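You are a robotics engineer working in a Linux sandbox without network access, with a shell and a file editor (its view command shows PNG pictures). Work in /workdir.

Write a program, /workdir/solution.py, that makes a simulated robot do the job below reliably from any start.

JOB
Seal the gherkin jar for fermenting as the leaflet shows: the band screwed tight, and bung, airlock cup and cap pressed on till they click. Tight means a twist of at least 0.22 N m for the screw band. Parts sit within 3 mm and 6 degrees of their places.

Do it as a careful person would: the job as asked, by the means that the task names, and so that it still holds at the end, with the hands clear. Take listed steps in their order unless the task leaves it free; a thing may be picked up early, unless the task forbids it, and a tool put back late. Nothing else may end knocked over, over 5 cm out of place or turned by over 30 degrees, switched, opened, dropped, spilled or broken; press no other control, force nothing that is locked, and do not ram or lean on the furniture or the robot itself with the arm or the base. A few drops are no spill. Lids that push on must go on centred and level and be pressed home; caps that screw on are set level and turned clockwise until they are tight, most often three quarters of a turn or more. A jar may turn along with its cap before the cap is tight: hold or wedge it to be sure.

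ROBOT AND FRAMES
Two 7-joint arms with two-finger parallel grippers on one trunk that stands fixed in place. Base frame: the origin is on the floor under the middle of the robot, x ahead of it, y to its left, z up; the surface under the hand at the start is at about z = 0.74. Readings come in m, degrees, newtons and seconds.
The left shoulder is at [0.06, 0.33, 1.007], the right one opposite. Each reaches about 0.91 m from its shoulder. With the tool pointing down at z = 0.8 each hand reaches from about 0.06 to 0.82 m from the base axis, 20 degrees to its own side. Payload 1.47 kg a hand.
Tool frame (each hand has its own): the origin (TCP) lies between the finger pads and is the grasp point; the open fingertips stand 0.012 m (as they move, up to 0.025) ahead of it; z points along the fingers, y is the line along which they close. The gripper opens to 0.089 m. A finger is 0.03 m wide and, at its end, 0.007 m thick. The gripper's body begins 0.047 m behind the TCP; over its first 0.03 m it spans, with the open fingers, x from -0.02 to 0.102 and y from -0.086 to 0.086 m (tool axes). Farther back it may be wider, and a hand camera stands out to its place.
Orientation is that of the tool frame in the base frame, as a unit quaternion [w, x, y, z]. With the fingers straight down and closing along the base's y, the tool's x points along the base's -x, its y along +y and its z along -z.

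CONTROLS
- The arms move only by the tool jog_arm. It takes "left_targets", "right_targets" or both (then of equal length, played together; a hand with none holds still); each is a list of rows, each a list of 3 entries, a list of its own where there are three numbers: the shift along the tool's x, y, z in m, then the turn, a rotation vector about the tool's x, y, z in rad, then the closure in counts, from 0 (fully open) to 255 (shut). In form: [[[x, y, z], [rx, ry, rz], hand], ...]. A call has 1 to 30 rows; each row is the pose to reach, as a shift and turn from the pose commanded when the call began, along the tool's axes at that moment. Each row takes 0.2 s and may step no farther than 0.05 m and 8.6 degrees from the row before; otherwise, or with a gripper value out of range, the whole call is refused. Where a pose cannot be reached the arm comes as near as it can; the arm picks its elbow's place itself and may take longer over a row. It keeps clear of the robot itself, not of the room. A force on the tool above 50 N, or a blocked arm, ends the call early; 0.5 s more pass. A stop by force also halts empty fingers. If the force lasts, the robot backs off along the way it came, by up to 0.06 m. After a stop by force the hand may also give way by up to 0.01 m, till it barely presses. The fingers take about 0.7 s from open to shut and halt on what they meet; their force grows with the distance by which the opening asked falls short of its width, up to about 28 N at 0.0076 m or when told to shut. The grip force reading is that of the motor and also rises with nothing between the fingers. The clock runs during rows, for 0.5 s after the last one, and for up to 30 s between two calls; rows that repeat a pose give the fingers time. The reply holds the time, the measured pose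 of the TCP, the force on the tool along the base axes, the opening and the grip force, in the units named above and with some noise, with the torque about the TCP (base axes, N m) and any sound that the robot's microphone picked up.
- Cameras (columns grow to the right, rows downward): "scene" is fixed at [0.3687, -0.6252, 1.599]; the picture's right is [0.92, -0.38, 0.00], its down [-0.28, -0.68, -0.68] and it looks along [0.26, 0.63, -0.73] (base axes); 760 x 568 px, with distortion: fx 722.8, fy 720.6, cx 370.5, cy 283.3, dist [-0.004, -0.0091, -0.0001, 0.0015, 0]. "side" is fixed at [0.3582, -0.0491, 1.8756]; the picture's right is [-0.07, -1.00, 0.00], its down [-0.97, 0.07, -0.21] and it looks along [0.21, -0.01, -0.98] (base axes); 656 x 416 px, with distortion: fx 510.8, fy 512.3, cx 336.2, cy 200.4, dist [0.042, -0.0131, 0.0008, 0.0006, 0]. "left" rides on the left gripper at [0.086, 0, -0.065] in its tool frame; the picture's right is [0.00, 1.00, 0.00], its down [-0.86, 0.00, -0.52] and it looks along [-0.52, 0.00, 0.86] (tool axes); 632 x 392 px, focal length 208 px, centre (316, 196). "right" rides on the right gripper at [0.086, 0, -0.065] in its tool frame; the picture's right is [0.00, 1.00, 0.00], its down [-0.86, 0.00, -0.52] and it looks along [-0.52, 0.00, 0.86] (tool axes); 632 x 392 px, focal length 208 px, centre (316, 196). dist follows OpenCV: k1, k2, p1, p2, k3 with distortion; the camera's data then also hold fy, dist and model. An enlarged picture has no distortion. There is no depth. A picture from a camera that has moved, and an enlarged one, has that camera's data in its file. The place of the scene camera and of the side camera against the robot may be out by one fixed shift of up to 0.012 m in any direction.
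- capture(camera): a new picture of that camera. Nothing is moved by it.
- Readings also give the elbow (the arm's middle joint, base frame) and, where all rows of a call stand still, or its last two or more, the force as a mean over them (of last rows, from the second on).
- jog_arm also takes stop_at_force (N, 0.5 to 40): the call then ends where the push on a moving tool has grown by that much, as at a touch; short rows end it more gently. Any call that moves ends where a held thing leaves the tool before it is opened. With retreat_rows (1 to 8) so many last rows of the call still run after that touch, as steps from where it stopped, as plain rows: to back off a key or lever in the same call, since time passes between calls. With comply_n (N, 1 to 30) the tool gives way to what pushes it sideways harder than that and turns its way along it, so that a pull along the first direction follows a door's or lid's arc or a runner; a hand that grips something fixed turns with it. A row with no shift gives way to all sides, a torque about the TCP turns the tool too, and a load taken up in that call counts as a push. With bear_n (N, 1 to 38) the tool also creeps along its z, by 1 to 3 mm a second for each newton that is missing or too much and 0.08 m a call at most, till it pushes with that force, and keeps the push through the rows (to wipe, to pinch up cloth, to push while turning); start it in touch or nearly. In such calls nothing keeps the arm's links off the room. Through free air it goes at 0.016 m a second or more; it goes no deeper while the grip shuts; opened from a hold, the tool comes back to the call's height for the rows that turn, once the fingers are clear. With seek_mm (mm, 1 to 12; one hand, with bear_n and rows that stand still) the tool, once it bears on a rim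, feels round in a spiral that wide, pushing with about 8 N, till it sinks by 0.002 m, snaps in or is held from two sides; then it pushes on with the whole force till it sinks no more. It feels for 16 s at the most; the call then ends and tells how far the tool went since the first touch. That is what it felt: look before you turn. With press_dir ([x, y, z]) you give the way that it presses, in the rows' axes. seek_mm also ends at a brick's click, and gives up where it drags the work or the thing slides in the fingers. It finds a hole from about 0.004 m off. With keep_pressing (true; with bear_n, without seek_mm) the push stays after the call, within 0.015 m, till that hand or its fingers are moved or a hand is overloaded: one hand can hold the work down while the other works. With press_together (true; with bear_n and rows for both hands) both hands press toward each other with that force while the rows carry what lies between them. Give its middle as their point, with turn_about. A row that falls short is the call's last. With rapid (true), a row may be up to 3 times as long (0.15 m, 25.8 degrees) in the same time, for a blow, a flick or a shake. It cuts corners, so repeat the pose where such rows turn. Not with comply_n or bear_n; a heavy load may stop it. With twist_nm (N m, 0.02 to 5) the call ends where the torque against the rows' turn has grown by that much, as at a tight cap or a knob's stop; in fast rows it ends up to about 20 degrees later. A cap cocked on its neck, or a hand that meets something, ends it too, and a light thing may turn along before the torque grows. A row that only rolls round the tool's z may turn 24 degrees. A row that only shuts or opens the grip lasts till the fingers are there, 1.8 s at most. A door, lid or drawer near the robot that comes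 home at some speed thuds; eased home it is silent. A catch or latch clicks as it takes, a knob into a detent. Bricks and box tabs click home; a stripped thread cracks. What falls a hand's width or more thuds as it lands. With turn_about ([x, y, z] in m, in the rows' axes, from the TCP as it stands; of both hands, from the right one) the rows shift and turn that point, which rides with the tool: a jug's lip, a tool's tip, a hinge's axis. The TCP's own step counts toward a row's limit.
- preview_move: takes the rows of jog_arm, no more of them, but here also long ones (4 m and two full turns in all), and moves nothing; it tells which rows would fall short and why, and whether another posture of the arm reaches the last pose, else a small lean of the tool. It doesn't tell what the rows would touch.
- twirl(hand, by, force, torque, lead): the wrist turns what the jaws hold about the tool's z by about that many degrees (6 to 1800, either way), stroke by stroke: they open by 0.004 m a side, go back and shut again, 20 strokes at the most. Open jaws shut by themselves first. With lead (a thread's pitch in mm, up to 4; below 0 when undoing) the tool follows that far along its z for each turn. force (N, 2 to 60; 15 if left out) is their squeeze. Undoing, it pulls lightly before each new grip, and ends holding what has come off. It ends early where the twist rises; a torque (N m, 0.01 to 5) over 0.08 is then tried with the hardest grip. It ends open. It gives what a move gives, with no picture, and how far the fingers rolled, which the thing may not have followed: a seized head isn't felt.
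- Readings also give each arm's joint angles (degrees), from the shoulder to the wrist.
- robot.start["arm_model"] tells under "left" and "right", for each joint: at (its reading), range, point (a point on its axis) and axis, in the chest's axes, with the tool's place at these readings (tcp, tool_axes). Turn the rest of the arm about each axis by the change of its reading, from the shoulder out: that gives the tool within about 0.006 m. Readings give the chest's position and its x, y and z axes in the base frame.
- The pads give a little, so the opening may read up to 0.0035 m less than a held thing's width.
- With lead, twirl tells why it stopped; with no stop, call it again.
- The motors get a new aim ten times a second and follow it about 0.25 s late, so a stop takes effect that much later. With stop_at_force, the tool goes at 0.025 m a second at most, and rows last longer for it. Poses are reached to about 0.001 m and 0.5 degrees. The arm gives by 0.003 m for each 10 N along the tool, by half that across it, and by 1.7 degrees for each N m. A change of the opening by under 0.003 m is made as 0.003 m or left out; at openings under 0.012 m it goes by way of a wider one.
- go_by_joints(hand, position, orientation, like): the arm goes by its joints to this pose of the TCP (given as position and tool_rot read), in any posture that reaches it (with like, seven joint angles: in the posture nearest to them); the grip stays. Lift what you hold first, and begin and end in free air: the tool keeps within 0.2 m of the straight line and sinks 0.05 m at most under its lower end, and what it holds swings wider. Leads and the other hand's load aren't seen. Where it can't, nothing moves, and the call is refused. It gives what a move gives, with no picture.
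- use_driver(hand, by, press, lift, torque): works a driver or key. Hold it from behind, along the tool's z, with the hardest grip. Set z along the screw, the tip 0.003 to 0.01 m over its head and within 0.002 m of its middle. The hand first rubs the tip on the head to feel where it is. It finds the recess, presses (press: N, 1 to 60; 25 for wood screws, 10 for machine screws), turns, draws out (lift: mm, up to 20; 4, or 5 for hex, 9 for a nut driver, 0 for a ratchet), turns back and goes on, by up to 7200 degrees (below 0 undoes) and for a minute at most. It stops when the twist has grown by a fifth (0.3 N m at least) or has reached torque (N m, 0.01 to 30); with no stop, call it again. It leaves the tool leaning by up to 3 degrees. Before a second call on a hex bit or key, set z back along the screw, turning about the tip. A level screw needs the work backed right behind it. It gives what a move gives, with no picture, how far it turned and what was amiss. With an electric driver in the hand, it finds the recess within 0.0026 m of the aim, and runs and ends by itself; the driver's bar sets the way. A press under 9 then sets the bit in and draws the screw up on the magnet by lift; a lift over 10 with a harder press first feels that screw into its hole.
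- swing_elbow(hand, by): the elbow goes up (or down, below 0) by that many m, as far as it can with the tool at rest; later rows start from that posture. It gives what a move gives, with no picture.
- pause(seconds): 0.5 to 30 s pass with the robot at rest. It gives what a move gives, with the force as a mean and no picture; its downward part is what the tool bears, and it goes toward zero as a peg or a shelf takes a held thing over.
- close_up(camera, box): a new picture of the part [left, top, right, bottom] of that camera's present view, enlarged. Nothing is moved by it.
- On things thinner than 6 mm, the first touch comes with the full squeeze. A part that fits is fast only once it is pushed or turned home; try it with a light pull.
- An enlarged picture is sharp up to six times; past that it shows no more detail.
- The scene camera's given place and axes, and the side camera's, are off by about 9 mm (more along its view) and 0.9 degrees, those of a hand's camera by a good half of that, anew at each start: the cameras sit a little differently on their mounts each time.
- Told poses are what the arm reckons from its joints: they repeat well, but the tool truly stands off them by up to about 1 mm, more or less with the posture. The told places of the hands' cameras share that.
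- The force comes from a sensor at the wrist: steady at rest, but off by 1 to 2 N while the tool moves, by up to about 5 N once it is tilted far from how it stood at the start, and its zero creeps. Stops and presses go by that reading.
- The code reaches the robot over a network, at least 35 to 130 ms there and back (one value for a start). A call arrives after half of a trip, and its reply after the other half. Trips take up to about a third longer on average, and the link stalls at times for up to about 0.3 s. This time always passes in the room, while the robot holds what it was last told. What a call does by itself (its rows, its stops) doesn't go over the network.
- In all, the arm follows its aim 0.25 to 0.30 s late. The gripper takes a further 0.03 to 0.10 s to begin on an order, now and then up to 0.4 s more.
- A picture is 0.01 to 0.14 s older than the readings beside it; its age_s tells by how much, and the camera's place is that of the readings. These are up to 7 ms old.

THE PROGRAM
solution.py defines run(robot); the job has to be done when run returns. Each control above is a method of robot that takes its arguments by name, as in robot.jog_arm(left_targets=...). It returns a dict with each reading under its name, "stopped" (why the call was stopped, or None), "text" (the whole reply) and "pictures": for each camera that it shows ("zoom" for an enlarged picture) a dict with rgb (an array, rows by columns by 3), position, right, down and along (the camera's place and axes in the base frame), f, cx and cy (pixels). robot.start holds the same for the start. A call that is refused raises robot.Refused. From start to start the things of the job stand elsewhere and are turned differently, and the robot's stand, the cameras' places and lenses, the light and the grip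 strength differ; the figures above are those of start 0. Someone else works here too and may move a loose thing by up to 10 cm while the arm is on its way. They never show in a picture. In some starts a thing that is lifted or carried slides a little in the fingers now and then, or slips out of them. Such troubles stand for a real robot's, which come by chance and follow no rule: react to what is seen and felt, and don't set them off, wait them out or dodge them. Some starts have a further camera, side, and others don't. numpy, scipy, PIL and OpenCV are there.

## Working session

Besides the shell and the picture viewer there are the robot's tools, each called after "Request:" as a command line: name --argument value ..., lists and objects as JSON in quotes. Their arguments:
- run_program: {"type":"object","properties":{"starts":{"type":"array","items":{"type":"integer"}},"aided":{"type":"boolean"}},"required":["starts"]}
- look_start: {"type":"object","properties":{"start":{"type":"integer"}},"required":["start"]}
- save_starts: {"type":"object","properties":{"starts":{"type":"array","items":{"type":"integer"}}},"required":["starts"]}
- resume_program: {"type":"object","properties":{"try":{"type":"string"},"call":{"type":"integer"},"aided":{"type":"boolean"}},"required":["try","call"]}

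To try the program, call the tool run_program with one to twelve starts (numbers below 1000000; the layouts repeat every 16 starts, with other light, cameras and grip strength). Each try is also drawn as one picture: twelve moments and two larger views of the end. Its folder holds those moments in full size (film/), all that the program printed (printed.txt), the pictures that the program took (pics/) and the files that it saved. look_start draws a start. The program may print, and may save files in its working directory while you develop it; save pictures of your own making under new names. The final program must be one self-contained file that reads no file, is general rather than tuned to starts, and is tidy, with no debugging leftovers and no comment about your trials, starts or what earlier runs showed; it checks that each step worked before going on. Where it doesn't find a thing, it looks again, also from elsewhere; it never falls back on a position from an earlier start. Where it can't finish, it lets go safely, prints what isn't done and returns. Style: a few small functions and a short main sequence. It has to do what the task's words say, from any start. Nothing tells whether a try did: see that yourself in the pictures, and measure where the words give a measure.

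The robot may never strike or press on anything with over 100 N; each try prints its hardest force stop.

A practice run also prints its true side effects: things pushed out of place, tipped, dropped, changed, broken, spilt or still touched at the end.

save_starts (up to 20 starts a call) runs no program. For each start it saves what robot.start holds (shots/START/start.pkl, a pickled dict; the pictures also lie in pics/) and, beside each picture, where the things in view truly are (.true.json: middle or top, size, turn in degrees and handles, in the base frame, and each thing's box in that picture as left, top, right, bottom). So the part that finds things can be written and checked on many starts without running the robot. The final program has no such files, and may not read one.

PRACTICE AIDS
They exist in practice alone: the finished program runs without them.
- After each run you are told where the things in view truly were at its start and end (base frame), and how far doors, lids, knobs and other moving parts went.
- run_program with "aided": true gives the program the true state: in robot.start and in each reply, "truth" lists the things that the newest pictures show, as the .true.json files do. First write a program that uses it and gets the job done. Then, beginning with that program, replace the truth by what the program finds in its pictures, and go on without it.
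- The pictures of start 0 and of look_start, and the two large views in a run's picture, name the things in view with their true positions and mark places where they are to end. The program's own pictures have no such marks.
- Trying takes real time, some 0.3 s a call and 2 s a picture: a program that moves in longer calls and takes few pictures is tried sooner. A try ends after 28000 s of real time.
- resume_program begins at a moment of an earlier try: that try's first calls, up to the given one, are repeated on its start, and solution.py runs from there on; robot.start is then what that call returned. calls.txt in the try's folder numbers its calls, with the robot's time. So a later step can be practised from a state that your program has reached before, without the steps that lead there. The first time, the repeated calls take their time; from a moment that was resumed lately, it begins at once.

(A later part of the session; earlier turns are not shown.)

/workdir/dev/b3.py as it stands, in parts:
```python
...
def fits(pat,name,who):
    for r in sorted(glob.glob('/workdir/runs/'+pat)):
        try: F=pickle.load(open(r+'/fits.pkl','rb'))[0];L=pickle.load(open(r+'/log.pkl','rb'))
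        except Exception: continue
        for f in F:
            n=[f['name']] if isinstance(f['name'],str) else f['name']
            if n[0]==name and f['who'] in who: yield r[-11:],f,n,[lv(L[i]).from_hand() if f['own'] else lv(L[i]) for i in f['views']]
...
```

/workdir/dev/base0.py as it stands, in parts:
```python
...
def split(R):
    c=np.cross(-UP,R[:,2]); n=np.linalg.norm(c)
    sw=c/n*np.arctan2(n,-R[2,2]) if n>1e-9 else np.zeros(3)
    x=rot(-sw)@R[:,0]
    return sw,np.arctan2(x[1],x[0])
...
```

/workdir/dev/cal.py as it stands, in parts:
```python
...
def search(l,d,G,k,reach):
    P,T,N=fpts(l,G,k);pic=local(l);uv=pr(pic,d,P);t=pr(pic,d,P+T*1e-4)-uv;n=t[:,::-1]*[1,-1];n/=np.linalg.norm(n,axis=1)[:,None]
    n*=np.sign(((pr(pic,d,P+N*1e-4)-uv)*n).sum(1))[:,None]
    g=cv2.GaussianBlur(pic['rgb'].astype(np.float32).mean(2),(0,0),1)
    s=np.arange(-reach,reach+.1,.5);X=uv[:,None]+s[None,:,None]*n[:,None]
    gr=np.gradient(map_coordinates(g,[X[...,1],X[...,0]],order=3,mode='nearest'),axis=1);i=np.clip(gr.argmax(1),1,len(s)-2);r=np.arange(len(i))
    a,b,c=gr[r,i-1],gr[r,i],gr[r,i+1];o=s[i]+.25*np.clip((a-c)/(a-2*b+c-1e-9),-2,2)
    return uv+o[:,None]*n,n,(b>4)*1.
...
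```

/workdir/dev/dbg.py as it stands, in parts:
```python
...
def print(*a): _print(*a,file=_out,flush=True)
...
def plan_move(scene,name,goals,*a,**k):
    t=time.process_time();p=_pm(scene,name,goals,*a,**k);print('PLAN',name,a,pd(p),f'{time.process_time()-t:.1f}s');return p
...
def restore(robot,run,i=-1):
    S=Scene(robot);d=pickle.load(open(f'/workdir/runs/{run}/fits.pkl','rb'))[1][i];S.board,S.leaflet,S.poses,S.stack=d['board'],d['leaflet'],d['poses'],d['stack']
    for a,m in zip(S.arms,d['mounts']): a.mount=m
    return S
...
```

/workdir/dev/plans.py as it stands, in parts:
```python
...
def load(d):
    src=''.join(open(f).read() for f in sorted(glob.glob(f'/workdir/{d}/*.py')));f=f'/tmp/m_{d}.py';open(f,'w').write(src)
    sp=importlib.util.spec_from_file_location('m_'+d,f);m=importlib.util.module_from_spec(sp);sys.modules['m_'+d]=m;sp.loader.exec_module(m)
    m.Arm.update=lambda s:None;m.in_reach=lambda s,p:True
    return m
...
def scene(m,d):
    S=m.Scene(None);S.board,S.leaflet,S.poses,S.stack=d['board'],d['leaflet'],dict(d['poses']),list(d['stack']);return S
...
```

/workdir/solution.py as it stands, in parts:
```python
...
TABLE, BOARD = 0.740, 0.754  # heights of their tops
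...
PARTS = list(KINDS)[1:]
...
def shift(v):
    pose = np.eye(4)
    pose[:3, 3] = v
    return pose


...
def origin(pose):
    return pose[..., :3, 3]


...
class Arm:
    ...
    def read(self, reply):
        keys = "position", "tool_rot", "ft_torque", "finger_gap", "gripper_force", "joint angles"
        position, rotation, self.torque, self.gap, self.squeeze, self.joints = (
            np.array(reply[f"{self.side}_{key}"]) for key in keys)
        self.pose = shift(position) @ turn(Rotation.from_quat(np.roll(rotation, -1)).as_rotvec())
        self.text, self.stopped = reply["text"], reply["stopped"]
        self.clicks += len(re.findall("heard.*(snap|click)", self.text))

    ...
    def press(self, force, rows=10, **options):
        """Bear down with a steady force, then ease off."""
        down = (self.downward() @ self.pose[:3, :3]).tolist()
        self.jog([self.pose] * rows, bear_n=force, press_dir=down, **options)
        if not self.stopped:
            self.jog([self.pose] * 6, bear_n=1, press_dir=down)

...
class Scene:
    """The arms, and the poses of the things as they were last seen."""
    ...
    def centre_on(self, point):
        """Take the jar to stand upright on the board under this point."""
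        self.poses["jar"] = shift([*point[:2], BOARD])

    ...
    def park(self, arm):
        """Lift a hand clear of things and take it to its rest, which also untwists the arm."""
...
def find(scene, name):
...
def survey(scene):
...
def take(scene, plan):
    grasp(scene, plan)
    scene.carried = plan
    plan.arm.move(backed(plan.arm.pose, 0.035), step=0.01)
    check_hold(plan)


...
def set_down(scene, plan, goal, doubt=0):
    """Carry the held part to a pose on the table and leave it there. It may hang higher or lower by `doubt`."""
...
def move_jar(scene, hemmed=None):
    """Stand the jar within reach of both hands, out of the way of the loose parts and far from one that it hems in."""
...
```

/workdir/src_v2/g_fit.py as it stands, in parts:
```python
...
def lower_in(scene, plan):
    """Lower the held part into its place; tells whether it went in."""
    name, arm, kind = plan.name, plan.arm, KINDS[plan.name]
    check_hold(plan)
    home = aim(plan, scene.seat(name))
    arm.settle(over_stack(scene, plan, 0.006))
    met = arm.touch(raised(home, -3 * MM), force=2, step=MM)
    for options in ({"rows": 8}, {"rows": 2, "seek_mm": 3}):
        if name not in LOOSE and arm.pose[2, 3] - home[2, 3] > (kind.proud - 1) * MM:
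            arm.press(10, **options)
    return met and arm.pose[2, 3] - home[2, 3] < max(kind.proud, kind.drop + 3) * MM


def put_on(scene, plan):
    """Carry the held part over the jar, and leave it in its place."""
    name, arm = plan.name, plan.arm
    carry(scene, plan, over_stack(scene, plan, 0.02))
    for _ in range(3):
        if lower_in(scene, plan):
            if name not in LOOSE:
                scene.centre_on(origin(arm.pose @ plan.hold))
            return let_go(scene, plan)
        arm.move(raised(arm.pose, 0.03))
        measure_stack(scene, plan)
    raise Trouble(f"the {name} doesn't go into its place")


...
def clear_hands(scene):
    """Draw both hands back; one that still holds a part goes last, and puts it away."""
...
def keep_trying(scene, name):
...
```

View /workdir/pics/ends.png

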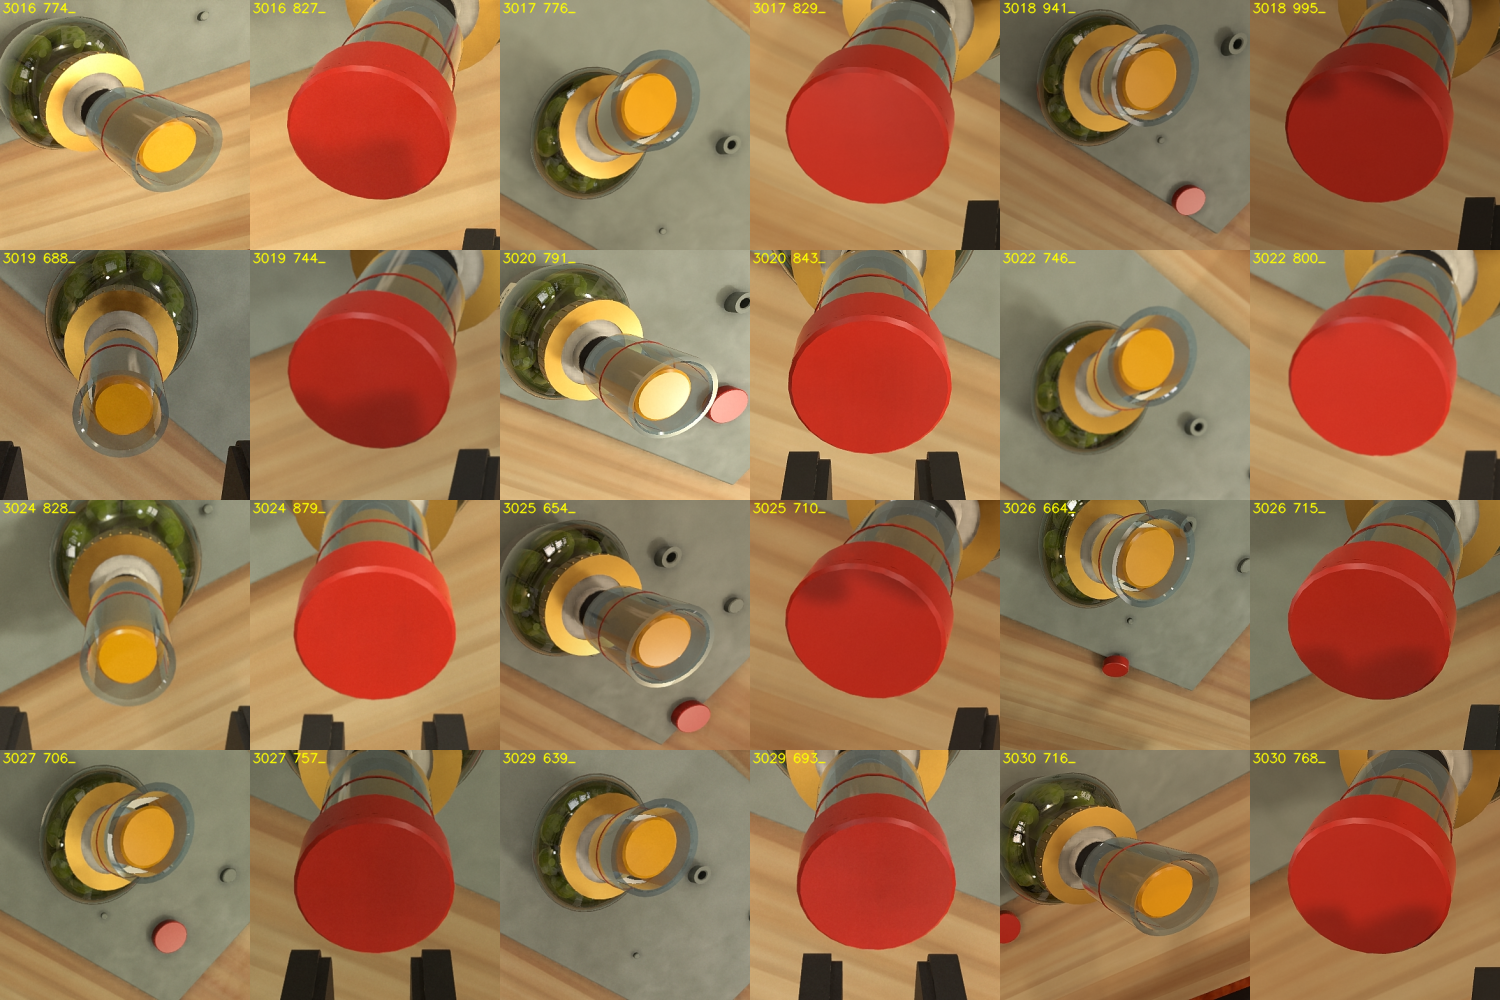

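```bash
cd /workdir && for s in 3018 3024; do echo "## $s"; awk '/^==/{part=$2} part=="bung"' runs/074_start$s/out.txt | grep -v "sightings jar" | cut -c1-200 | head -16; done; echo; grep -B7 "isn't in the fingers" runs/074_start3016/out.txt runs/074_start3022/out.txt -h | cut -c1-200; grep -h "POSTURE\|^==" runs/074_start3022/out.txt runs/074_start3025/out.txt | cut -c1-120
```

```text
## 3018
== bung state 4 t 671.7
PLAN bung ((0, 30), 0.0) right pitch 10 w 23 hold [ 7.   0.  37.3] to [ 0.63 -0.04  0.91] lean/twist [(11, -132), (10, 53)] 2.5s
  #78 sight lid [631.8 -42.2 910.4] d [-0.6 -0.1 -0.6] tilt 0.0 da 0.0 sh 0.92 0.5s
  #80 sight bung [ 597.3 -116.9  764.3] d [-0.2 -1.2 -0.8] tilt 0.6 da 0.0 sh 0.89 0.3s
709 grip r [ 597.1 -117.1  792.5] F [1.4 0.  2.2] T [0.16 0.1  0.04] gap 0.0192 5.9 []
  #82 check_hold bung [ 5.5  0.  27.6] d [0.2 0.  0.2] tilt 170.0 da 0.0 sh 0.64 0.2s
  CARRY bung  [ 27  26  -8 108  18  40 116] -> [ 23  45  14  49 -17  94 -46] 7.7s
  #83 check_hold bung [ 6.8  0.  28.9] d [1.4 0.  1.2] tilt 170.0 da 0.0 sh 0.57 0.2s
725 touch<lower_in left 12.6 r [631.9 -44.  960.2] F [ 0.6 -0.7  0.8] T [ 0.12  0.1  -0.03] gap 0.0223 17.3 ['stopped in row 10 (right hand): touch']
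727 press<lower_in left -0.8 r [631.6 -43.3 959.4] F [1.4 0.8 8.9] T [ 0.1   0.07 -0.02] gap 0.0223 16.5 []
746 press<lower_in left -3.1 r [630.8 -44.3 956.6] F [ 3.8 -0.5  8. ] T [ 0.17 -0.02 -0.07] gap 0.0223 16.4 ['the right tool went since the first touch: [-0.0007, -0.0008, -0.0029]']
  #84 sight bung [634.7 -40.3 916.4] d [ 3.8  2.7 -9.8] tilt 5.8 da 5.8 sh 0.59 0.8s
   TRUE [('bung', [0.628, -0.047, 0.927], -5.0, 43), ('jar', [0.632, -0.043, 0.829], -160.0, 0)]
bung: the bung isn't seated
  #88 sightings bung [633.1 -42.3 908.7] d [-1.6 -1.9 -7.7] tilt 5.1 da 3.3 sh 0.36 0.7s
  flipped bung -9 4 0.41
## 3024
== bung state 6 t 805.0
PLAN bung ((0, 30), 0.0) left pitch 0 w 23 hold [ 0.  -0.  37.1] to [0.59 0.05 0.91] lean/twist [(0, -62), (0, -3)] 3.7s
  #106 sight lid [594.8  54.3 911. ] d [-0.  -0.2  0. ] tilt 0.0 da 0.0 sh 0.83 0.4s
  #108 sight bung [555.8 -61.5 764.4] d [ 0.9 -1.5 -1.1] tilt 0.4 da 0.0 sh 0.94 0.4s
841 grip l [556.1 -62.1 791.8] F [-0.2 -0.2  1. ] T [ 0.01 -0.06  0.  ] gap 0.0189 5.8 []
  #110 check_hold bung [-0.1 -0.  27.1] d [-0.1  0.  -0.1] tilt 180.0 da 0.0 sh 0.63 0.2s
  CARRY bung  [ 22  42  22  84 -18  58 -52] -> [19 26 11 80 -5 74  1] 4.2s
  #111 check_hold bung [-0.1 -0.  27. ] d [-0.  0. -0.] tilt 180.0 da 0.0 sh 0.59 0.2s
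853 touch<lower_in left 12.3 l [595.   54.3 957.3] F [-0.1  0.2  0.6] T [-0.05 -0.08  0.01] gap 0.0221 17.1 ['stopped in row 10 (left hand): touch']
856 press<lower_in left -1.7 l [595.1  54.1 955.6] F [-0.1  0.3  9.8] T [-0.02 -0.1   0.  ] gap 0.0221 17.2 []
  #112 sight bung [592.7  56.8 928.7] d [-2.1  2.5  2.4] tilt 16.9 da 16.9 sh 0.94 0.7s
   TRUE [('bung', [0.593, 0.056, 0.93], 74.0, 17), ('jar', [0.595, 0.054, 0.829], 87.0, 0)]
bung: the bung isn't seated
  #116 sightings bung [592.9  56.6 930.2] d [ 0.2 -0.2  1.6] tilt 17.6 da 1.0 sh 0.93 0.7s
== bung state 7 t 888.2
PLAN bung ((0, 30), 0.0) left pitch 0 w 23 hold [ 0.  -0.  37.1] to [0.59 0.05 0.91] lean/twist [(18, -4), (0, -3)] 2.4s

  #51 check_hold weight [-18.   -0.   25.5] d [-0.1 -0.   0.1] tilt 130.1 da 0.0 sh 0.92 0.2s
296 touch<set_down left 5.1 l [453.5 -74.  782.8] F [ 0.3 -0.1  1.4] T [-0.05  0.14  0.03] gap 0.0141 19.9 ['stopped in row 28 (left hand): touch']
  #52 sightings weight [461.3 -69.  752.9] d [1.  1.  0.3] tilt 1.0 da 0.9 sh 0.77 0.8s
PLAN weight ((0, 10), 0.0) left pitch 0 w 14 hold [ 0.  -0.  42.3] to [0.59 0.13 0.88] lean/twist [(1, 5), (0, 1)] 0.5s
  #54 sight jar [590.8 130.4 829.8] d [0.3 0.  0.8] tilt 0.0 da 0.0 sh 0.71 0.3s
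  #56 sight weight [461.7 -70.2 753. ] d [ 0.4 -1.2  0.1] tilt 1.0 da 0.0 sh 0.95 0.3s
   TRUE [('weight', [0.462, -0.127, 0.751], 120.0, 0), ('jar', [0.589, 0.13, 0.829], -162.0, 0)]
weight: the weight isn't in the fingers
--
  #52 sight seal [629.4 -34.5 902.5] d [0.4 0.7 0.5] tilt 0.5 da 0.5 sh 0.95 1.1s
   TRUE [('seal', [0.629, -0.034, 0.902], -147.0, 0), ('jar', [0.629, -0.034, 0.829], -13.0, 0)]
== lid state 2 t 356.5
PLAN lid ((0, 30), 0.0) left pitch 10 w 24 hold [-2.5 -0.  38. ] to [ 0.63 -0.03  0.9 ] lean/twist [(10, -4), (10, 3)] 0.7s
  #54 sight seal [628.8 -34.8 903.1] d [-0.6 -0.3  1.1] tilt 0.0 da 0.0 sh 0.93 0.4s
  #56 sight lid [640.  158.3 764.2] d [-1.2  0.1 -0.4] tilt 0.3 da 0.0 sh 0.95 0.4s
   TRUE [('lid', [0.561, 0.113, 0.764], 1.0, 0), ('jar', [0.629, -0.034, 0.829], -13.0, 0)]
lid: the lid isn't in the fingers
== weight state 0 t 158.8
== seal state 1 t 254.7
  POSTURE 289 r [ 12  82  63  59 -36  42 -54] 1.024 [0.57 0.25 0.79]
  POSTURE 292 r [ 11  78  64  60 -34  44 -52] 1.043 [0.57 0.25 0.82]
== lid state 2 t 356.5
== lid state 3 t 458.9
== band state 4 t 544.3
  POSTURE 626 l [  30   43   36  114 -120   98  145] 1.192 [ 0.54 -0.05  0.89]
  POSTURE 712 l [ 32 -44 -34 128 -22  91   6] 1.2472 [0.35 0.43 1.08]
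== bung state 5 t 728.7
== cup state 6 t 809.6
  POSTURE 816 r [-70 -98  86 119  -9  11 103] 0.9691 [ 0.61 -0.03  1.03]
  POSTURE 821 r [-56 -69  95 121 -57  36 133] 1.1061 [0.53 0.   1.03]
  POSTURE 833 r [-147  -47  143   62   41   72 -115] 1.1781 [ 0.74 -0.13  0.95]
  POSTURE 859 r [ -72 -116   84  117   41   17   66] 0.884 [ 0.61 -0.03  1.02]
  POSTURE 879 r [-130  -43  132   49   31   95  -12] 1.198 [ 0.63 -0.03  1.07]
== bell state 7 t 913.6
== cap state 8 t 1017.9
== weight state 0 t 180.1
== seal state 1 t 277.0
== lid state 2 t 371.5
== band state 3 t 459.3
  POSTURE 545 l [  35   41   36  118 -118  100  147] 1.2 [ 0.48 -0.09  0.89]
  POSTURE 627 l [ 40 -48 -37 127 -26  94  11] 1.2349 [0.35 0.43 1.08]
== bung state 4 t 643.7
== cup state 5 t 725.0
  POSTURE 745 r [-139  -59  151   54   46   82   33] 1.1171 [0.62 0.05 0.83]
  POSTURE 748 r [-137  -60  147   55   50   82   32] 1.1161 [0.62 0.05 0.83]
== bell state 6 t 817.5
== cap state 7 t 889.3
```

```bash
cd /workdir && awk '/^==/{part=$2} part=="bung"' runs/074_start3018/out.txt | grep -v "sightings jar" | cut -c1-200 | sed -n 16,50p; python - <<'E'
import glob,re
for f in sorted(glob.glob('/workdir/runs/0[5-7][0-9]_*/out.txt')):
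    if f.split('/')[3][:3] not in('050','051','052','065','073','074'): continue
    part='';row=[]
    for l in open(f):
        if l.startswith('=='):
            if row and 'lower' in ' '.join(row): print(f.split('/')[3].replace('_start',' '),' | '.join(row))
            part=l.split()[1];row=[]
        if part!='bung': continue
        if m:=re.search(r'(PLAN|PASS).*pitch (\d+)',l): row=[m[1][1]+m[2]]
        if m:=re.search(r'(touch|press)<lower_in left (\S+) .*F \[(.*?)\].*gap (\S+) (\S+)',l): row.append(f"{m[1][0]}{'lower' if m[1]=='touch' else ''} {m[2]}"+(f" F{m[3].split()} g{m[5]}".replace("'",'') if m[1]=='press' else ''))
        if (m:=re.search(r'sight bung .* d \[(.*?)\] tilt (\S+)',l)) and any('lower' in r for r in row) and not any('dz' in r for r in row): row.append(f"dz {float(m[1].split()[2])+5.25:.1f} tilt {m[2]}")
        if l.startswith('bung:'): row.append(l.strip())
E
```

```text
  flipped bung -9 4 0.41
  #96 inspect bung [561.2  86.7 772. ] d [-0.  -2.2 -0.2] tilt 73.1 da 0.3 sh 0.38 0.6s
  flipped bung -4 1 0.40
  #98 inspect bung [ 747.4 -325.9  745.1] d [ 0.9 -0.  -0.2] tilt 75.2 da 0.1 sh 0.37 0.4s
  #100 inspect bung [694.8 107.2 786.2] d [-2.3 -0.7  8.5] tilt 74.9 da 0.5 sh 0.04 0.6s
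  #102 inspect bung [718.9 138.2 770.5] d [-2.   3.  10.1] tilt 16.9 da 1.7 sh 0.02 0.6s
  #104 inspect bung [627.  -46.6 928.6] d [0.7 0.2 0.5] tilt 41.9 da 4.4 sh 0.79 0.7s
== bung state 5 t 847.5
PLAN bung ((0, 30), 0.0) right pitch 10 w 23 hold [-7.  -0.  37.3] to [ 0.63 -0.04  0.91] lean/twist [(34, -138), (10, 3)] 1.8s
  #106 sight lid [631.7 -43.4 910.8] d [ 0.  -0.1 -0.2] tilt 0.0 da 0.0 sh 0.74 0.5s
  #108 sight bung [627.4 -47.3 926.9] d [ 0.3 -0.7 -1.7] tilt 42.9 da 1.2 sh 0.98 0.8s
882 grip r [610.7 -58.1 947.8] F [ 0.6 -0.8  0.3] T [0.09 0.04 0.09] gap 0.0228 17.0 []
  #110 check_hold bung [-5.  -0.  27.7] d [0.3 0.  0.3] tilt 170.0 da 0.0 sh 0.90 0.2s
  CARRY bung  [ 33   7  -6 122 -10  17 149] -> [16 26 14 84 -6 61  0] 6.1s
  #111 check_hold bung [-5.  -0.  27.7] d [-0.  0. -0.] tilt 170.0 da 0.0 sh 0.88 0.2s
895 touch<lower_in left 11.9 r [632.2 -43.  958. ] F [ 0.8 -0.4  1.1] T [0.04 0.08 0.02] gap 0.0223 15.9 ['stopped in row 10 (right hand): touch']
897 press<lower_in left -0.6 r [632.  -42.9 957.4] F [-0.5 -2.1 10.6] T [0.04 0.13 0.03] gap 0.0223 15.4 []
916 press<lower_in left -2.5 r [631.9 -43.3 954.9] F [ 0.  -4.2 10.6] T [-0.04  0.12  0.  ] gap 0.0223 15.4 ['the right tool went since the first touch: [-0.0004, 0.0001, -0.0022]']
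  #112 sight bung [628.1 -38.5 920.5] d [-3.9  4.7 -5.7] tilt 15.9 da 15.9 sh 0.41 0.7s
   TRUE [('bung', [0.631, -0.039, 0.927], 143.0, 42), ('jar', [0.632, -0.044, 0.829], -160.0, 0)]
bung: the bung isn't where it should be
  #116 sightings bung [626.8 -45.5 918.2] d [-5.2 -2.4 -8.9] tilt 2.9 da 3.3 sh 0.39 0.7s
  flipped bung -3 19 0.46
  #124 inspect bung [ 745.3 -265.1  759.8] d [ 0.1 -0.8  0.7] tilt 160.7 da 5.9 sh 0.48 0.5s
  #126 inspect bung [562.1 112.3 764.1] d [-4.6 -0.5 10.5] tilt 73.7 da 2.7 sh 0.45 0.6s
  #128 inspect bung [ 762.4 -331.5  755.6] d [-2.5 -5.7 11. ] tilt 76.4 da 0.8 sh 0.33 0.6s
  #130 inspect bung [675.6 -17.2 789.1] d [ 0.1 -1.2  7.1] tilt 95.0 da 4.8 sh 0.44 0.5s
  #132 inspect bung [630.3 -39.2 928.4] d [-0.   0.  -0.1] tilt 41.9 da 0.1 sh 0.90 0.6s
== bung state 6 t 1021.3
PLAN bung ((0, 30), 0.0) left pitch 10 w 23 hold [-7.  -0.  37.3] to [ 0.63 -0.04  0.91] lean/twist [(32, 137), (10, 3)] 1.4s
  #134 sight lid [632.2 -43.3 911.4] d [0.6 0.1 0.4] tilt 0.0 da 0.0 sh 0.71 0.4s
  #136 sight bung [630.9 -38.3 927.5] d [ 0.5  0.9 -0.9] tilt 41.6 da 0.3 sh 0.99 0.7s
1061 grip l [626.7 -19.7 948.4] F [-0.9 -1.1  1.5] T [ 0.02 -0.03  0.  ] gap 0.0228 17.4 []
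  #138 check_hold bung [-5.1 -0.  27.6] d [0.1 0.  0.1] tilt 170.0 da 0.0 sh 0.95 0.2s
  CARRY bung  [ 22  24   4  90  30  49 113] -> [ 24  36  14  68 -10  67   8] 5.7s
052 128 L0 | tlower 11.6 | p -1.7 F[-1.3, 1.5, 10.6] g15.7 | dz 9.8 tilt 8.5
052 129 L0 | tlower 11.9 | p -0.5 F[-3.2, -2.2, 10.5] g19.1 | p -4.6 F[1.9, 1.4, 7.6] g18.8 | dz 4.5 tilt 2.8
052 131 L0 | tlower 11.4 | p -2.2 F[-0.9, -1., 9.9] g15.4 | dz 5.2 tilt 0.6
052 133 L0 | tlower 11.9 | p -1.7 F[-1.1, -1.4, 10.6] g18.6 | dz 6.8 tilt 0.7
052 135 L10 | tlower 11.4 | p -2.1 F[-0.9, 0.1, 10.1] g18.3 | dz 6.0 tilt 0.3
052 136 L0 | tlower 12.3 | p -1.8 F[-0.5, -1.7, 8.9] g15.0 | dz 7.7 tilt 1.9
052 137 L0 | tlower 12.0 | p -2.9 F[1.4, 0.7, 8.6] g27.8 | dz 5.8 tilt 2.0
052 138 L0 | tlower 12.3 | p -2.1 F[0.7, -0.1, 9.9] g22.7 | dz 6.0 tilt 1.1
052 139 L0 | tlower 12.1 | p -2.9 F[-3.2, 1.5, 10.6] g17.8 | dz 6.5 tilt 1.2
052 140 L0 | tlower 10.7 | dz 8.4 tilt 0.4
052 142 L0 | tlower 9.8 | dz 6.5 tilt 0.4
052 143 L0 | tlower 11.6 | p -2.9 F[-2.7, 0.2, 10.2] g17.4 | dz 6.0 tilt 1.6
065 1012 L0 | tlower 11.4 | p -2.2 F[-2.3, 1.2, 10.7] g27.4 | dz 6.5 tilt 0.2
065 1017 A180 | tlower 12.1 | p -0.7 F[-2., 1.1, 10.] g16.7 | dz 5.5 tilt 1.1
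065 116 L0 | tlower 10.5 | dz 8.4 tilt 0.9
065 129 L0 | tlower 12.1 | p -1.9 F[0., -0.2, 10.2] g19.0 | dz 6.7 tilt 0.3
065 136 L0 | tlower 12.1 | p -0.9 F[-2., 0.6, 9.9] g17.0 | p -2.2 F[3.5, -4.5, 6.8] g16.7 | dz 8.8 tilt 1.1
065 2006 L0 | tlower 11.6 | p -2.2 F[-1.9, 1., 10.3] g18.7 | dz 5.0 tilt 1.0
065 3003 L0 | tlower 10.7 | dz 7.0 tilt 0.4
065 3005 L0 | tlower 10.3 | dz 7.8 tilt 1.4
065 3007 L0 | tlower 11.2 | p -0.8 F[-1.8, 1.2, 10.1] g20.7 | dz 8.9 tilt 1.9
065 3010 L0 | tlower 12.7 | p -1.9 F[0.5, 0.4, 9.7] g27.7 | dz 6.7 tilt 0.3
065 3012 L0 | tlower 10.9 | dz 7.8 tilt 2.4
065 73 A180 | tlower 10.7 | dz 8.1 tilt 0.8
073 1017 L0 | tlower 11.8 | p -2.5 F[-1.7, -0.4, 10.2] g16.5 | dz 5.5 tilt 0.7
073 122 L10 | tlower 11.7 | p -1.8 F[-0.1, -0.4, 9.8] g17.8 | dz 8.8 tilt 2.1
073 128 L0 | tlower 11.2 | p -0.5 F[-1.2, 1.8, 9.6] g14.4 | dz 9.3 tilt 2.3
073 142 L0 | tlower 10.5 | dz 7.2 tilt 0.5
073 2006 L0 | tlower 11.0 | p -1.9 F[-0.4, 0.2, 9.4] g18.2 | dz 5.7 tilt 0.7
073 3019 L0 | tlower 12.2 | p -2.2 F[-0.2, 0.7, 10.5] g27.8 | dz 6.8 tilt 1.1
073 3020 L0 | tlower 11.6 | p -2.6 F[-0.7, -0.8, 10.3] g19.4 | dz 5.8 tilt 1.7
073 3027 L10 | tlower 12.4 | p -2.7 F[0., 0.1, 10.3] g20.3 | dz 5.3 tilt 0.5
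073 3031 L10 | tlower 11.8 | p -1.7 F[-0.4, 0.1, 9.6] g18.4 | dz 7.0 tilt 1.6
074 3016 L0 | tlower 13.8 | p -3.4 F[-0.8, -1.3, 10.2] g17.9 | dz 6.8 tilt 2.1
074 3017 A180 | tlower 11.1 | p -2.0 F[-1.3, 0.4, 8.4] g18.6 | dz 6.2 tilt 0.3
074 3018 L10 | tlower 12.6 | p -0.8 F[1.4, 0.8, 8.9] g16.5 | p -3.1 F[3.8, -0.5, 8.] g16.4 | dz -4.6 tilt 5.8 | bung: the bung isn't seated
074 3018 L10 | tlower 11.9 | p -0.6 F[-0.5, -2.1, 10.6] g15.4 | p -2.5 F[0., -4.2, 10.6] g15.4 | dz -0.5 tilt 15.9 | bung: the bung isn't where it should be
074 3018 L10 | tlower 11.7 | p -1.6 F[0.3, -1.1, 9.5] g17.0 | dz 8.7 tilt 5.1
074 3019 L0 | tlower 11.7 | p -0.6 F[-2.6, 1.5, 10.1] g27.6 | p -2.9 F[3.2, -3.9, 7.] g27.9 | dz 5.2 tilt 2.4
074 3020 L0 | tlower 12.5 | p -3.3 F[-1., -0.5, 10.2] g18.6 | dz 5.8 tilt 1.8
074 3022 L0 | tlower 11.9 | p -2.4 F[-1., -0.5, 10.2] g27.7 | dz 6.5 tilt 0.8
074 3024 L0 | tlower 12.3 | p -1.7 F[-0.1, 0.3, 9.8] g17.2 | dz 7.7 tilt 16.9 | bung: the bung isn't seated
074 3024 L0 | tlower 11.7 | p -2.1 F[-0.1, -0.8, 9.4] g16.5 | dz 9.8 tilt 2.4
074 3025 L0 | tlower 10.5 | dz 7.8 tilt 1.3
074 3026 L0 | tlower 11.8 | p -2.4 F[0.3, -0.4, 10.3] g20.8 | dz 6.7 tilt 2.1
074 3027 L0 | tlower 10.5 | dz 7.0 tilt 0.5
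074 3029 L0 | tlower 11.4 | p -2.6 F[-1., -2.2, 9.8] g16.4 | dz 5.0 tilt 0.4
074 3030 L0 | tlower 11.1 | p -2.2 F[-2.2, 0.3, 9.2] g16.5 | dz 6.0 tilt 0.9
```

```bash
cd /workdir && python - <<'E'
p='src/g_fit.py';s=open(p).read()
s=s.replace('''            arm.press(10, **options)
    return met''','''            arm.press(10, **options)
    if name == "bung":  # It topples when let go, unless it is wedged in its hole.
        arm.press(18)
    return met''')
open(p,'w').write(s)
E
cat > dev/k1.py <<'E'
def run(robot):
    import glob
    for d in glob.glob('/workdir/runs/074_*'):
        st=pickle.load(open(d+'/fits.pkl','rb'))[1]
        for i,x in enumerate(st):
            if abs(x['t']-robot.start['t'])<0.3 and x['stack'][-1]=='band' and d[-4:] in('3018','3024'): S=restore(robot,d.split('/')[-1],i)
    keep_trying(S,'bung')
E
cat src/*.py dev/k1.py dev/dbg.py > solution.py; grep -n " 671\.[5-9] s" runs/074_start3018/calls.txt;  grep -n " 80[45]\.. s" runs/074_start3024/calls.txt
```

```text
427:427 671.7 s go_by_joints
428:428 671.7 s capture
429:429 671.8 s capture
509:509 805.0 s go_by_joints
510:510 805.1 s capture
511:511 805.2 s capture
```

Request:
resume_program --try "074_start3018" --call 427 --aided true

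```text
start 3018: the program ran to its end; ended at 787 s after 73 calls; force stops 0; side effects: none; picture: runs/075_start3018/film.png
truly, at the start (base frame, m): gherkin jar middle [0.689, -0.211, 0.829], turned -178.0 degrees; pickle weight middle [0.668, 0.129, 0.765], turned -122.0 degrees; rubber jar seal middle [0.564, 0.038, 0.754], turned -20.0 degrees; holed jar lid middle [0.754, 0.171, 0.764], turned 125.0 degrees; airlock bell middle [0.78, -0.317, 0.777], turned 47.0 degrees; screw band middle [0.791, 0.277, 0.759], turned -57.0 degrees; rubber bung middle [0.598, -0.116, 0.764], turned 178.0 degrees; airlock cup middle [0.859, 0.081, 0.759], turned 101.0 degrees; airlock cap middle [0.594, -0.25, 0.761], turned 151.0 degrees
truly, at the end (base frame, m): gherkin jar middle [0.632, -0.042, 0.829], turned -159.0 degrees; pickle weight middle [0.633, -0.041, 0.889], turned -160.0 degrees; rubber jar seal middle [0.632, -0.042, 0.902], turned 16.0 degrees; holed jar lid middle [0.632, -0.043, 0.911], turned 104.0 degrees; airlock bell middle [0.78, -0.317, 0.777], turned 47.0 degrees; screw band middle [0.632, -0.042, 0.903], turned 62.0 degrees; rubber bung middle [0.632, -0.043, 0.921], turned 6.0 degrees; airlock cup middle [0.859, 0.081, 0.759], turned 101.0 degrees; airlock cap middle [0.594, -0.25, 0.761], turned 151.0 degrees
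```

Request:
resume_program --try "074_start3024" --call 509 --aided true

```text
start 3024: the program ran to its end; ended at 900 s after 70 calls; force stops 1, the hardest at 50 N; side effects: none; picture: runs/076_start3024/film.png
truly, at the start (base frame, m): gherkin jar middle [0.656, 0.032, 0.829], turned 86.0 degrees; pickle weight middle [0.6, 0.207, 0.765], turned -15.0 degrees; rubber jar seal middle [0.527, 0.163, 0.759], turned -168.0 degrees; holed jar lid middle [0.712, 0.223, 0.764], turned 60.0 degrees; airlock bell middle [0.718, -0.155, 0.777], turned 64.0 degrees; screw band middle [0.69, 0.408, 0.763], turned -91.0 degrees; rubber bung middle [0.556, -0.062, 0.764], turned 5.0 degrees; airlock cup middle [0.745, 0.097, 0.771], turned 161.0 degrees; airlock cap middle [0.507, 0.087, 0.756], turned -168.0 degrees
truly, at the end (base frame, m): gherkin jar middle [0.595, 0.054, 0.829], turned 87.0 degrees; pickle weight middle [0.595, 0.054, 0.89], turned -36.0 degrees; rubber jar seal middle [0.595, 0.054, 0.902], turned -10.0 degrees; holed jar lid middle [0.595, 0.054, 0.911], turned 40.0 degrees; airlock bell middle [0.718, -0.155, 0.777], turned 64.0 degrees; screw band middle [0.595, 0.054, 0.903], turned 45.0 degrees; rubber bung middle [0.595, 0.054, 0.921], turned 75.0 degrees; airlock cup middle [0.742, 0.095, 0.771], turned -157.0 degrees; airlock cap middle [0.507, 0.087, 0.755], turned -168.0 degrees
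```

```bash
cd /workdir && for d in runs/075* runs/076*; do echo $d; cut -c1-220 $d/out.txt | tail -18; done
```

```text
runs/075_start3018
== bung state 0 t 673.8
PLAN bung ((0, 30), 0.0) right pitch 10 w 23 hold [ 7.   0.  37.3] to [ 0.63 -0.04  0.91] lean/twist [(11, -132), (10, 53)] 2.5s
  #0 sight lid [631.8 -42.1 910.9] d [-0.6  0.1 -0.1] tilt 0.0 da 0.0 sh 0.91 0.6s
  #2 sight bung [ 597.6 -116.6  763.9] d [ 0.1 -0.9 -1.2] tilt 0.6 da 0.0 sh 0.93 0.3s
710 grip r [ 597.2 -116.6  792.8] F [ 0.9 -0.5  1.7] T [0.1  0.03 0.03] gap 0.0192 6.1 []
  #4 check_hold bung [ 5.3  0.  27.5] d [0.1 0.  0.1] tilt 170.0 da 0.0 sh 0.59 0.2s
  CARRY bung  [ 27  26  -8 108  18  40 116] -> [ 24  47  14  46 -17  95 -46] 7.6s
  #5 check_hold bung [ 6.8  0.  28.8] d [1.4 0.  1.3] tilt 170.0 da 0.0 sh 0.48 0.2s
726 touch<lower_in left 12.5 r [631.3 -43.4 960.1] F [ 0.8 -0.9  0.9] T [ 0.16  0.07 -0.04] gap 0.0223 14.0 ['stopped in row 10 (right hand): touch']
728 press<lower_in left -1.5 r [631.  -43.1 958.6] F [ 0.9 -0.2  8.4] T [ 0.11  0.12 -0.03] gap 0.0223 14.3 []
747 press<lower_in left -3.1 r [631.5 -42.2 955.6] F [-2.6 -4.1  9.5] T [0.03 0.2  0.01] gap 0.0223 14.0 ['the right tool went since the first touch: [0.0002, 0.0007, -0.0029]']
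751 press<lower_in left -5.8 r [631.4 -40.7 950.2] F [ 0.  -1.8 17.1] T [ 0.06  0.12 -0.01] gap 0.0221 14.1 []
  #6 sight bung [632.2 -41.6 926.2] d [-0.1 -2.7 -0. ] tilt 4.2 da 4.2 sh 0.94 0.7s
770 touch<press_home left 10.1 r [632.3 -39.6 961.3] F [ 0.5 -0.7  1.2] T [0.08 0.11 0.  ] gap 0.0096 0.2 ['stopped in row 9 (right hand): touch']
775 touch<push left 42.0 r [632.7 -40.3 955.7] F [ 0.3 -1.1  1.7] T [0.12 0.08 0.  ] gap 0.0096 0.0 ['heard: snap', 'stopped in row 20 (right hand): touch']
  #8 sight bung [631.8 -42.5 920.8] d [-0.5 -3.6 -0.2] tilt 0.3 da 0.3 sh 0.94 0.7s
   TRUE [('bung', [0.632, -0.043, 0.921], 6.0, 0), ('jar', [0.632, -0.042, 0.829], -159.0, 0)]
runs/076_start3024
== bung state 0 t 807.3
PLAN bung ((0, 30), 0.0) left pitch 0 w 23 hold [ 0.  -0.  37.1] to [0.59 0.05 0.91] lean/twist [(0, -62), (0, -3)] 3.2s
  #0 sight lid [594.9  54.4 910.6] d [ 0.  -0.2 -0.4] tilt 0.0 da 0.0 sh 0.88 0.6s
  #2 sight bung [555.9 -61.4 764.4] d [ 1.  -1.5 -1.2] tilt 0.4 da 0.0 sh 0.95 0.3s
840 grip l [556.2 -61.6 792.9] F [-0.3  0.4  2.8] T [ 0.01 -0.03  0.01] gap 0.0182 6.5 []
  #4 check_hold bung [ 0.5 -0.  27.6] d [0.5 0.  0.5] tilt 180.0 da 0.0 sh 0.59 0.2s
  CARRY bung  [ 22  42  22  84 -18  58 -52] -> [19 26 11 81 -5 73  0] 4.1s
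  #5 check_hold bung [ 0.4 -0.  27.6] d [-0.  0. -0.] tilt 180.0 da 0.0 sh 0.54 0.2s
853 touch<lower_in left 12.4 l [594.6  53.7 958. ] F [0.  0.1 0.7] T [-0.05 -0.09  0.01] gap 0.0221 16.0 ['stopped in row 10 (left hand): touch']
855 press<lower_in left -2.0 l [594.6  53.6 956. ] F [-1.2  0.9 10.1] T [ 0.01 -0.02  0.01] gap 0.0221 16.0 []
860 press<lower_in left -3.7 l [594.9  53.7 952.6] F [-0.4  1.  17.7] T [0.03 0.   0.  ] gap 0.0221 17.2 []
  #6 sight bung [596.   53.6 927.5] d [0.5 0.  1.3] tilt 0.9 da 0.9 sh 0.90 0.8s
881 touch<press_home left 10.4 l [595.6  53.  961.6] F [-0.2 -0.2  0.8] T [ 0.04 -0.04  0.  ] gap 0.0096 0.0 ['stopped in row 9 (left hand): touch']
885 touch<push left 42.5 l [595.5  52.9 956.5] F [-0.4 -0.1  0.9] T [ 0.03 -0.02  0.  ] gap 0.0096 0.0 ['heard: snap', 'stops so far: 1, the hardest at 50 N', 'stopped in row 18 (left hand): the force on the tool passed 
  #8 sight bung [594.8  54.  920.8] d [-0.7  0.4 -0.2] tilt 0.0 da 0.0 sh 0.92 0.7s
   TRUE [('bung', [0.595, 0.054, 0.921], 75.0, 0), ('jar', [0.595, 0.054, 0.829], 87.0, 0)]
```

```bash
cd /workdir && for r in 052 065 073 074; do echo "# $r"; for f in runs/${r}_*/out.txt; do awk -v f=${f:14:4} '/^==/{part=$2} /POSTURE/{ s=$0; sub(/.*\] [0-9]/,"&",s); n=split($0,a,"] "); split(a[2],b," "); if (b[1]<0.99) print f, part, $0 }' $f | head -3; done; done | cut -c1-120
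```

```text
# 052
136/ cup   POSTURE 804 l [ -62 -116   93  131   32   19   75] 0.8791 [0.57 0.12 1.  ]
137/ cup   POSTURE 979 l [-69 -97  84 110  43  28  52] 0.9779 [ 0.6  -0.02  1.02]
138/ cup   POSTURE 1119 l [14 84  2 28 21 33 16] 0.987 [0.88 0.09 0.78]
# 065
136/ cup   POSTURE 841 l [ -62 -115   92  131   33   20   74] 0.8789 [0.57 0.12 1.  ]
# 073
# 074
3022 cup   POSTURE 816 r [-70 -98  86 119  -9  11 103] 0.9691 [ 0.61 -0.03  1.03]
3022 cup   POSTURE 859 r [ -72 -116   84  117   41   17   66] 0.884 [ 0.61 -0.03  1.02]
```

```bash
cd /workdir && python - <<'E'
p='src/g_fit.py';s=open(p).read()
s=s.replace('''    if name == "bung":  # It topples when let go, unless it is wedged in its hole.
        arm.press(18)
    return met''','''    return met''')
s=s.replace('''                scene.centre_on(origin(arm.pose @ plan.hold))
            return let_go''','''                scene.centre_on(origin(arm.pose @ plan.hold))
            if name == "bung":  # It is top-heavy, so it has to be wedged in its hole.
                arm.press(18)
            return let_go''')
open(p,'w').write(s)
E
cat > dev/k2.py <<'E'
def run(robot):
    S=Scene(robot);survey(S)
    spots=[(0.385,0.32),(0.35,-0.36),(0.34,0.2),(0.36,-0.45)]
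    k=int(abs(S.board[1,3])*1e4)%4
    move_jar(S)
    for i,n in enumerate(PARTS[:3]):
        if n not in S.poses: find(S,n)
        try:
            p=plan_move(S,n,[shift([*spots[(i+k)%4],TABLE])],(0,-70,70))
            g=p.put@p.hold;old=S.poses[n];take(S,p);set_down(S,p,g);S.park(p.arm);S.poses[n]=old
        except Exception as e: print('prep failed',e);clear_hands(S)
        keep_trying(S,n)
E
cat src/*.py dev/k2.py dev/dbg.py > solution.py
```

```text
(no output)
```

Request:
run_program --starts '[3022,3029,3025,3031]' --aided true

```text
start 3022: the program ran to its end; ended at 2244 s after 1388 calls; force stops 0; side effects: none; picture: runs/077_start3022/film.png
truly, at the start (base frame, m): gherkin jar middle [0.661, -0.003, 0.829], turned -13.0 degrees; pickle weight middle [0.55, 0.036, 0.765], turned -136.0 degrees; rubber jar seal middle [0.593, 0.259, 0.759], turned -22.0 degrees; holed jar lid middle [0.64, 0.16, 0.764], turned -1.0 degrees; airlock bell middle [0.699, -0.292, 0.777], turned 27.0 degrees; screw band middle [0.755, 0.238, 0.763], turned 30.0 degrees; rubber bung middle [0.599, -0.138, 0.764], turned 123.0 degrees; airlock cup middle [0.752, -0.146, 0.771], turned -66.0 degrees; airlock cap middle [0.515, -0.255, 0.761], turned 148.0 degrees; pickling board middle [0.638, -0.031, 0.755], turned -93.0 degrees
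truly, at the end (base frame, m): gherkin jar middle [0.612, -0.013, 0.829], turned -13.0 degrees; pickle weight middle [0.612, -0.014, 0.889], turned -169.0 degrees; rubber jar seal middle [0.612, -0.013, 0.902], turned -105.0 degrees; holed jar lid middle [0.386, 0.321, 0.75], turned 19.0 degrees; airlock bell middle [0.699, -0.292, 0.777], turned 27.0 degrees; screw band middle [0.755, 0.238, 0.763], turned 30.0 degrees; rubber bung middle [0.599, -0.138, 0.764], turned 123.0 degrees; airlock cup middle [0.755, -0.145, 0.771], turned 21.0 degrees; airlock cap middle [0.515, -0.255, 0.761], turned 148.0 degrees

  File "solution.py", line 1646, in keep_trying
    raise Trouble(f"the {name} could not be fitted")
<run_path>.Trouble: the lid could not be fitted

start 3029: the program ran to its end; ended at 801 s after 573 calls; force stops 0; side effects: none; picture: runs/077_start3029/film.png
truly, at the start (base frame, m): gherkin jar middle [0.632, -0.08, 0.829], turned 38.0 degrees; pickle weight middle [0.5, -0.087, 0.765], turned 16.0 degrees; rubber jar seal middle [0.509, 0.051, 0.759], turned 80.0 degrees; holed jar lid middle [0.673, 0.054, 0.764], turned -111.0 degrees; airlock bell middle [0.713, -0.317, 0.777], turned 164.0 degrees; screw band middle [0.641, 0.209, 0.763], turned -113.0 degrees; rubber bung middle [0.492, -0.253, 0.764], turned -12.0 degrees; airlock cup middle [0.611, -0.189, 0.771], turned 21.0 degrees; airlock cap middle [0.534, -0.408, 0.747], turned -18.0 degrees
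truly, at the end (base frame, m): gherkin jar middle [0.578, -0.061, 0.829], turned 49.0 degrees; pickle weight middle [0.579, -0.06, 0.889], turned -109.0 degrees; rubber jar seal middle [0.578, -0.061, 0.902], turned 45.0 degrees; holed jar lid middle [0.578, -0.06, 0.911], turned -141.0 degrees; airlock bell middle [0.713, -0.317, 0.777], turned 164.0 degrees; screw band middle [0.641, 0.209, 0.763], turned -113.0 degrees; rubber bung middle [0.492, -0.253, 0.764], turned -12.0 degrees; airlock cup middle [0.61, -0.186, 0.771], turned 113.0 degrees; airlock cap middle [0.534, -0.408, 0.747], turned -18.0 degrees

start 3025: the program ran to its end; ended at 956 s after 634 calls; force stops 0; side effects: none; picture: runs/077_start3025/film.png
truly, at the start (base frame, m): gherkin jar middle [0.653, -0.105, 0.829], turned 75.0 degrees; pickle weight middle [0.458, -0.141, 0.751], turned -42.0 degrees; rubber jar seal middle [0.437, 0.124, 0.745], turned 102.0 degrees; holed jar lid middle [0.67, 0.045, 0.764], turned 89.0 degrees; airlock bell middle [0.72, -0.29, 0.777], turned 21.0 degrees; screw band middle [0.597, 0.245, 0.763], turned -145.0 degrees; rubber bung middle [0.533, 0.024, 0.764], turned -89.0 degrees; airlock cup middle [0.593, 0.076, 0.771], turned 155.0 degrees; airlock cap middle [0.537, -0.339, 0.761], turned -94.0 degrees; pickling board middle [0.605, -0.045, 0.755], turned -88.0 degrees
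truly, at the end (base frame, m): gherkin jar middle [0.571, -0.077, 0.829], turned 85.0 degrees; pickle weight middle [0.571, -0.077, 0.889], turned -75.0 degrees; rubber jar seal middle [0.571, -0.077, 0.902], turned 174.0 degrees; holed jar lid middle [0.572, -0.077, 0.911], turned -151.0 degrees; airlock bell middle [0.72, -0.29, 0.777], turned 21.0 degrees; screw band middle [0.597, 0.245, 0.763], turned -145.0 degrees; rubber bung middle [0.533, 0.024, 0.764], turned -89.0 degrees; airlock cup middle [0.594, 0.078, 0.771], turned 67.0 degrees; airlock cap middle [0.537, -0.339, 0.761], turned -94.0 degrees

start 3031: the program ran to its end; ended at 826 s after 554 calls; force stops 1, the hardest at 50 N; side effects: none; picture: runs/077_start3031/film.png
truly, at the start (base frame, m): gherkin jar middle [0.645, 0.056, 0.829], turned -90.0 degrees; pickle weight middle [0.576, -0.161, 0.765], turned -5.0 degrees; rubber jar seal middle [0.572, 0.164, 0.759], turned 3.0 degrees; holed jar lid middle [0.764, -0.002, 0.764], turned -145.0 degrees; airlock bell middle [0.724, -0.241, 0.777], turned -61.0 degrees; screw band middle [0.692, 0.375, 0.757], turned -2.0 degrees; rubber bung middle [0.517, 0.038, 0.75], turned 169.0 degrees; airlock cup middle [0.764, -0.177, 0.771], turned -143.0 degrees; airlock cap middle [0.62, -0.252, 0.757], turned -14.0 degrees
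truly, at the end (base frame, m): gherkin jar middle [0.599, -0.004, 0.829], turned -91.0 degrees; pickle weight middle [0.599, -0.003, 0.889], turned -2.0 degrees; rubber jar seal middle [0.599, -0.004, 0.902], turned -2.0 degrees; holed jar lid middle [0.6, -0.003, 0.911], turned 135.0 degrees; airlock bell middle [0.724, -0.241, 0.777], turned -61.0 degrees; screw band middle [0.692, 0.375, 0.757], turned -2.0 degrees; rubber bung middle [0.517, 0.038, 0.75], turned 169.0 degrees; airlock cup middle [0.762, -0.179, 0.771], turned -144.0 degrees; airlock cap middle [0.62, -0.253, 0.757], turned -14.0 degrees
```

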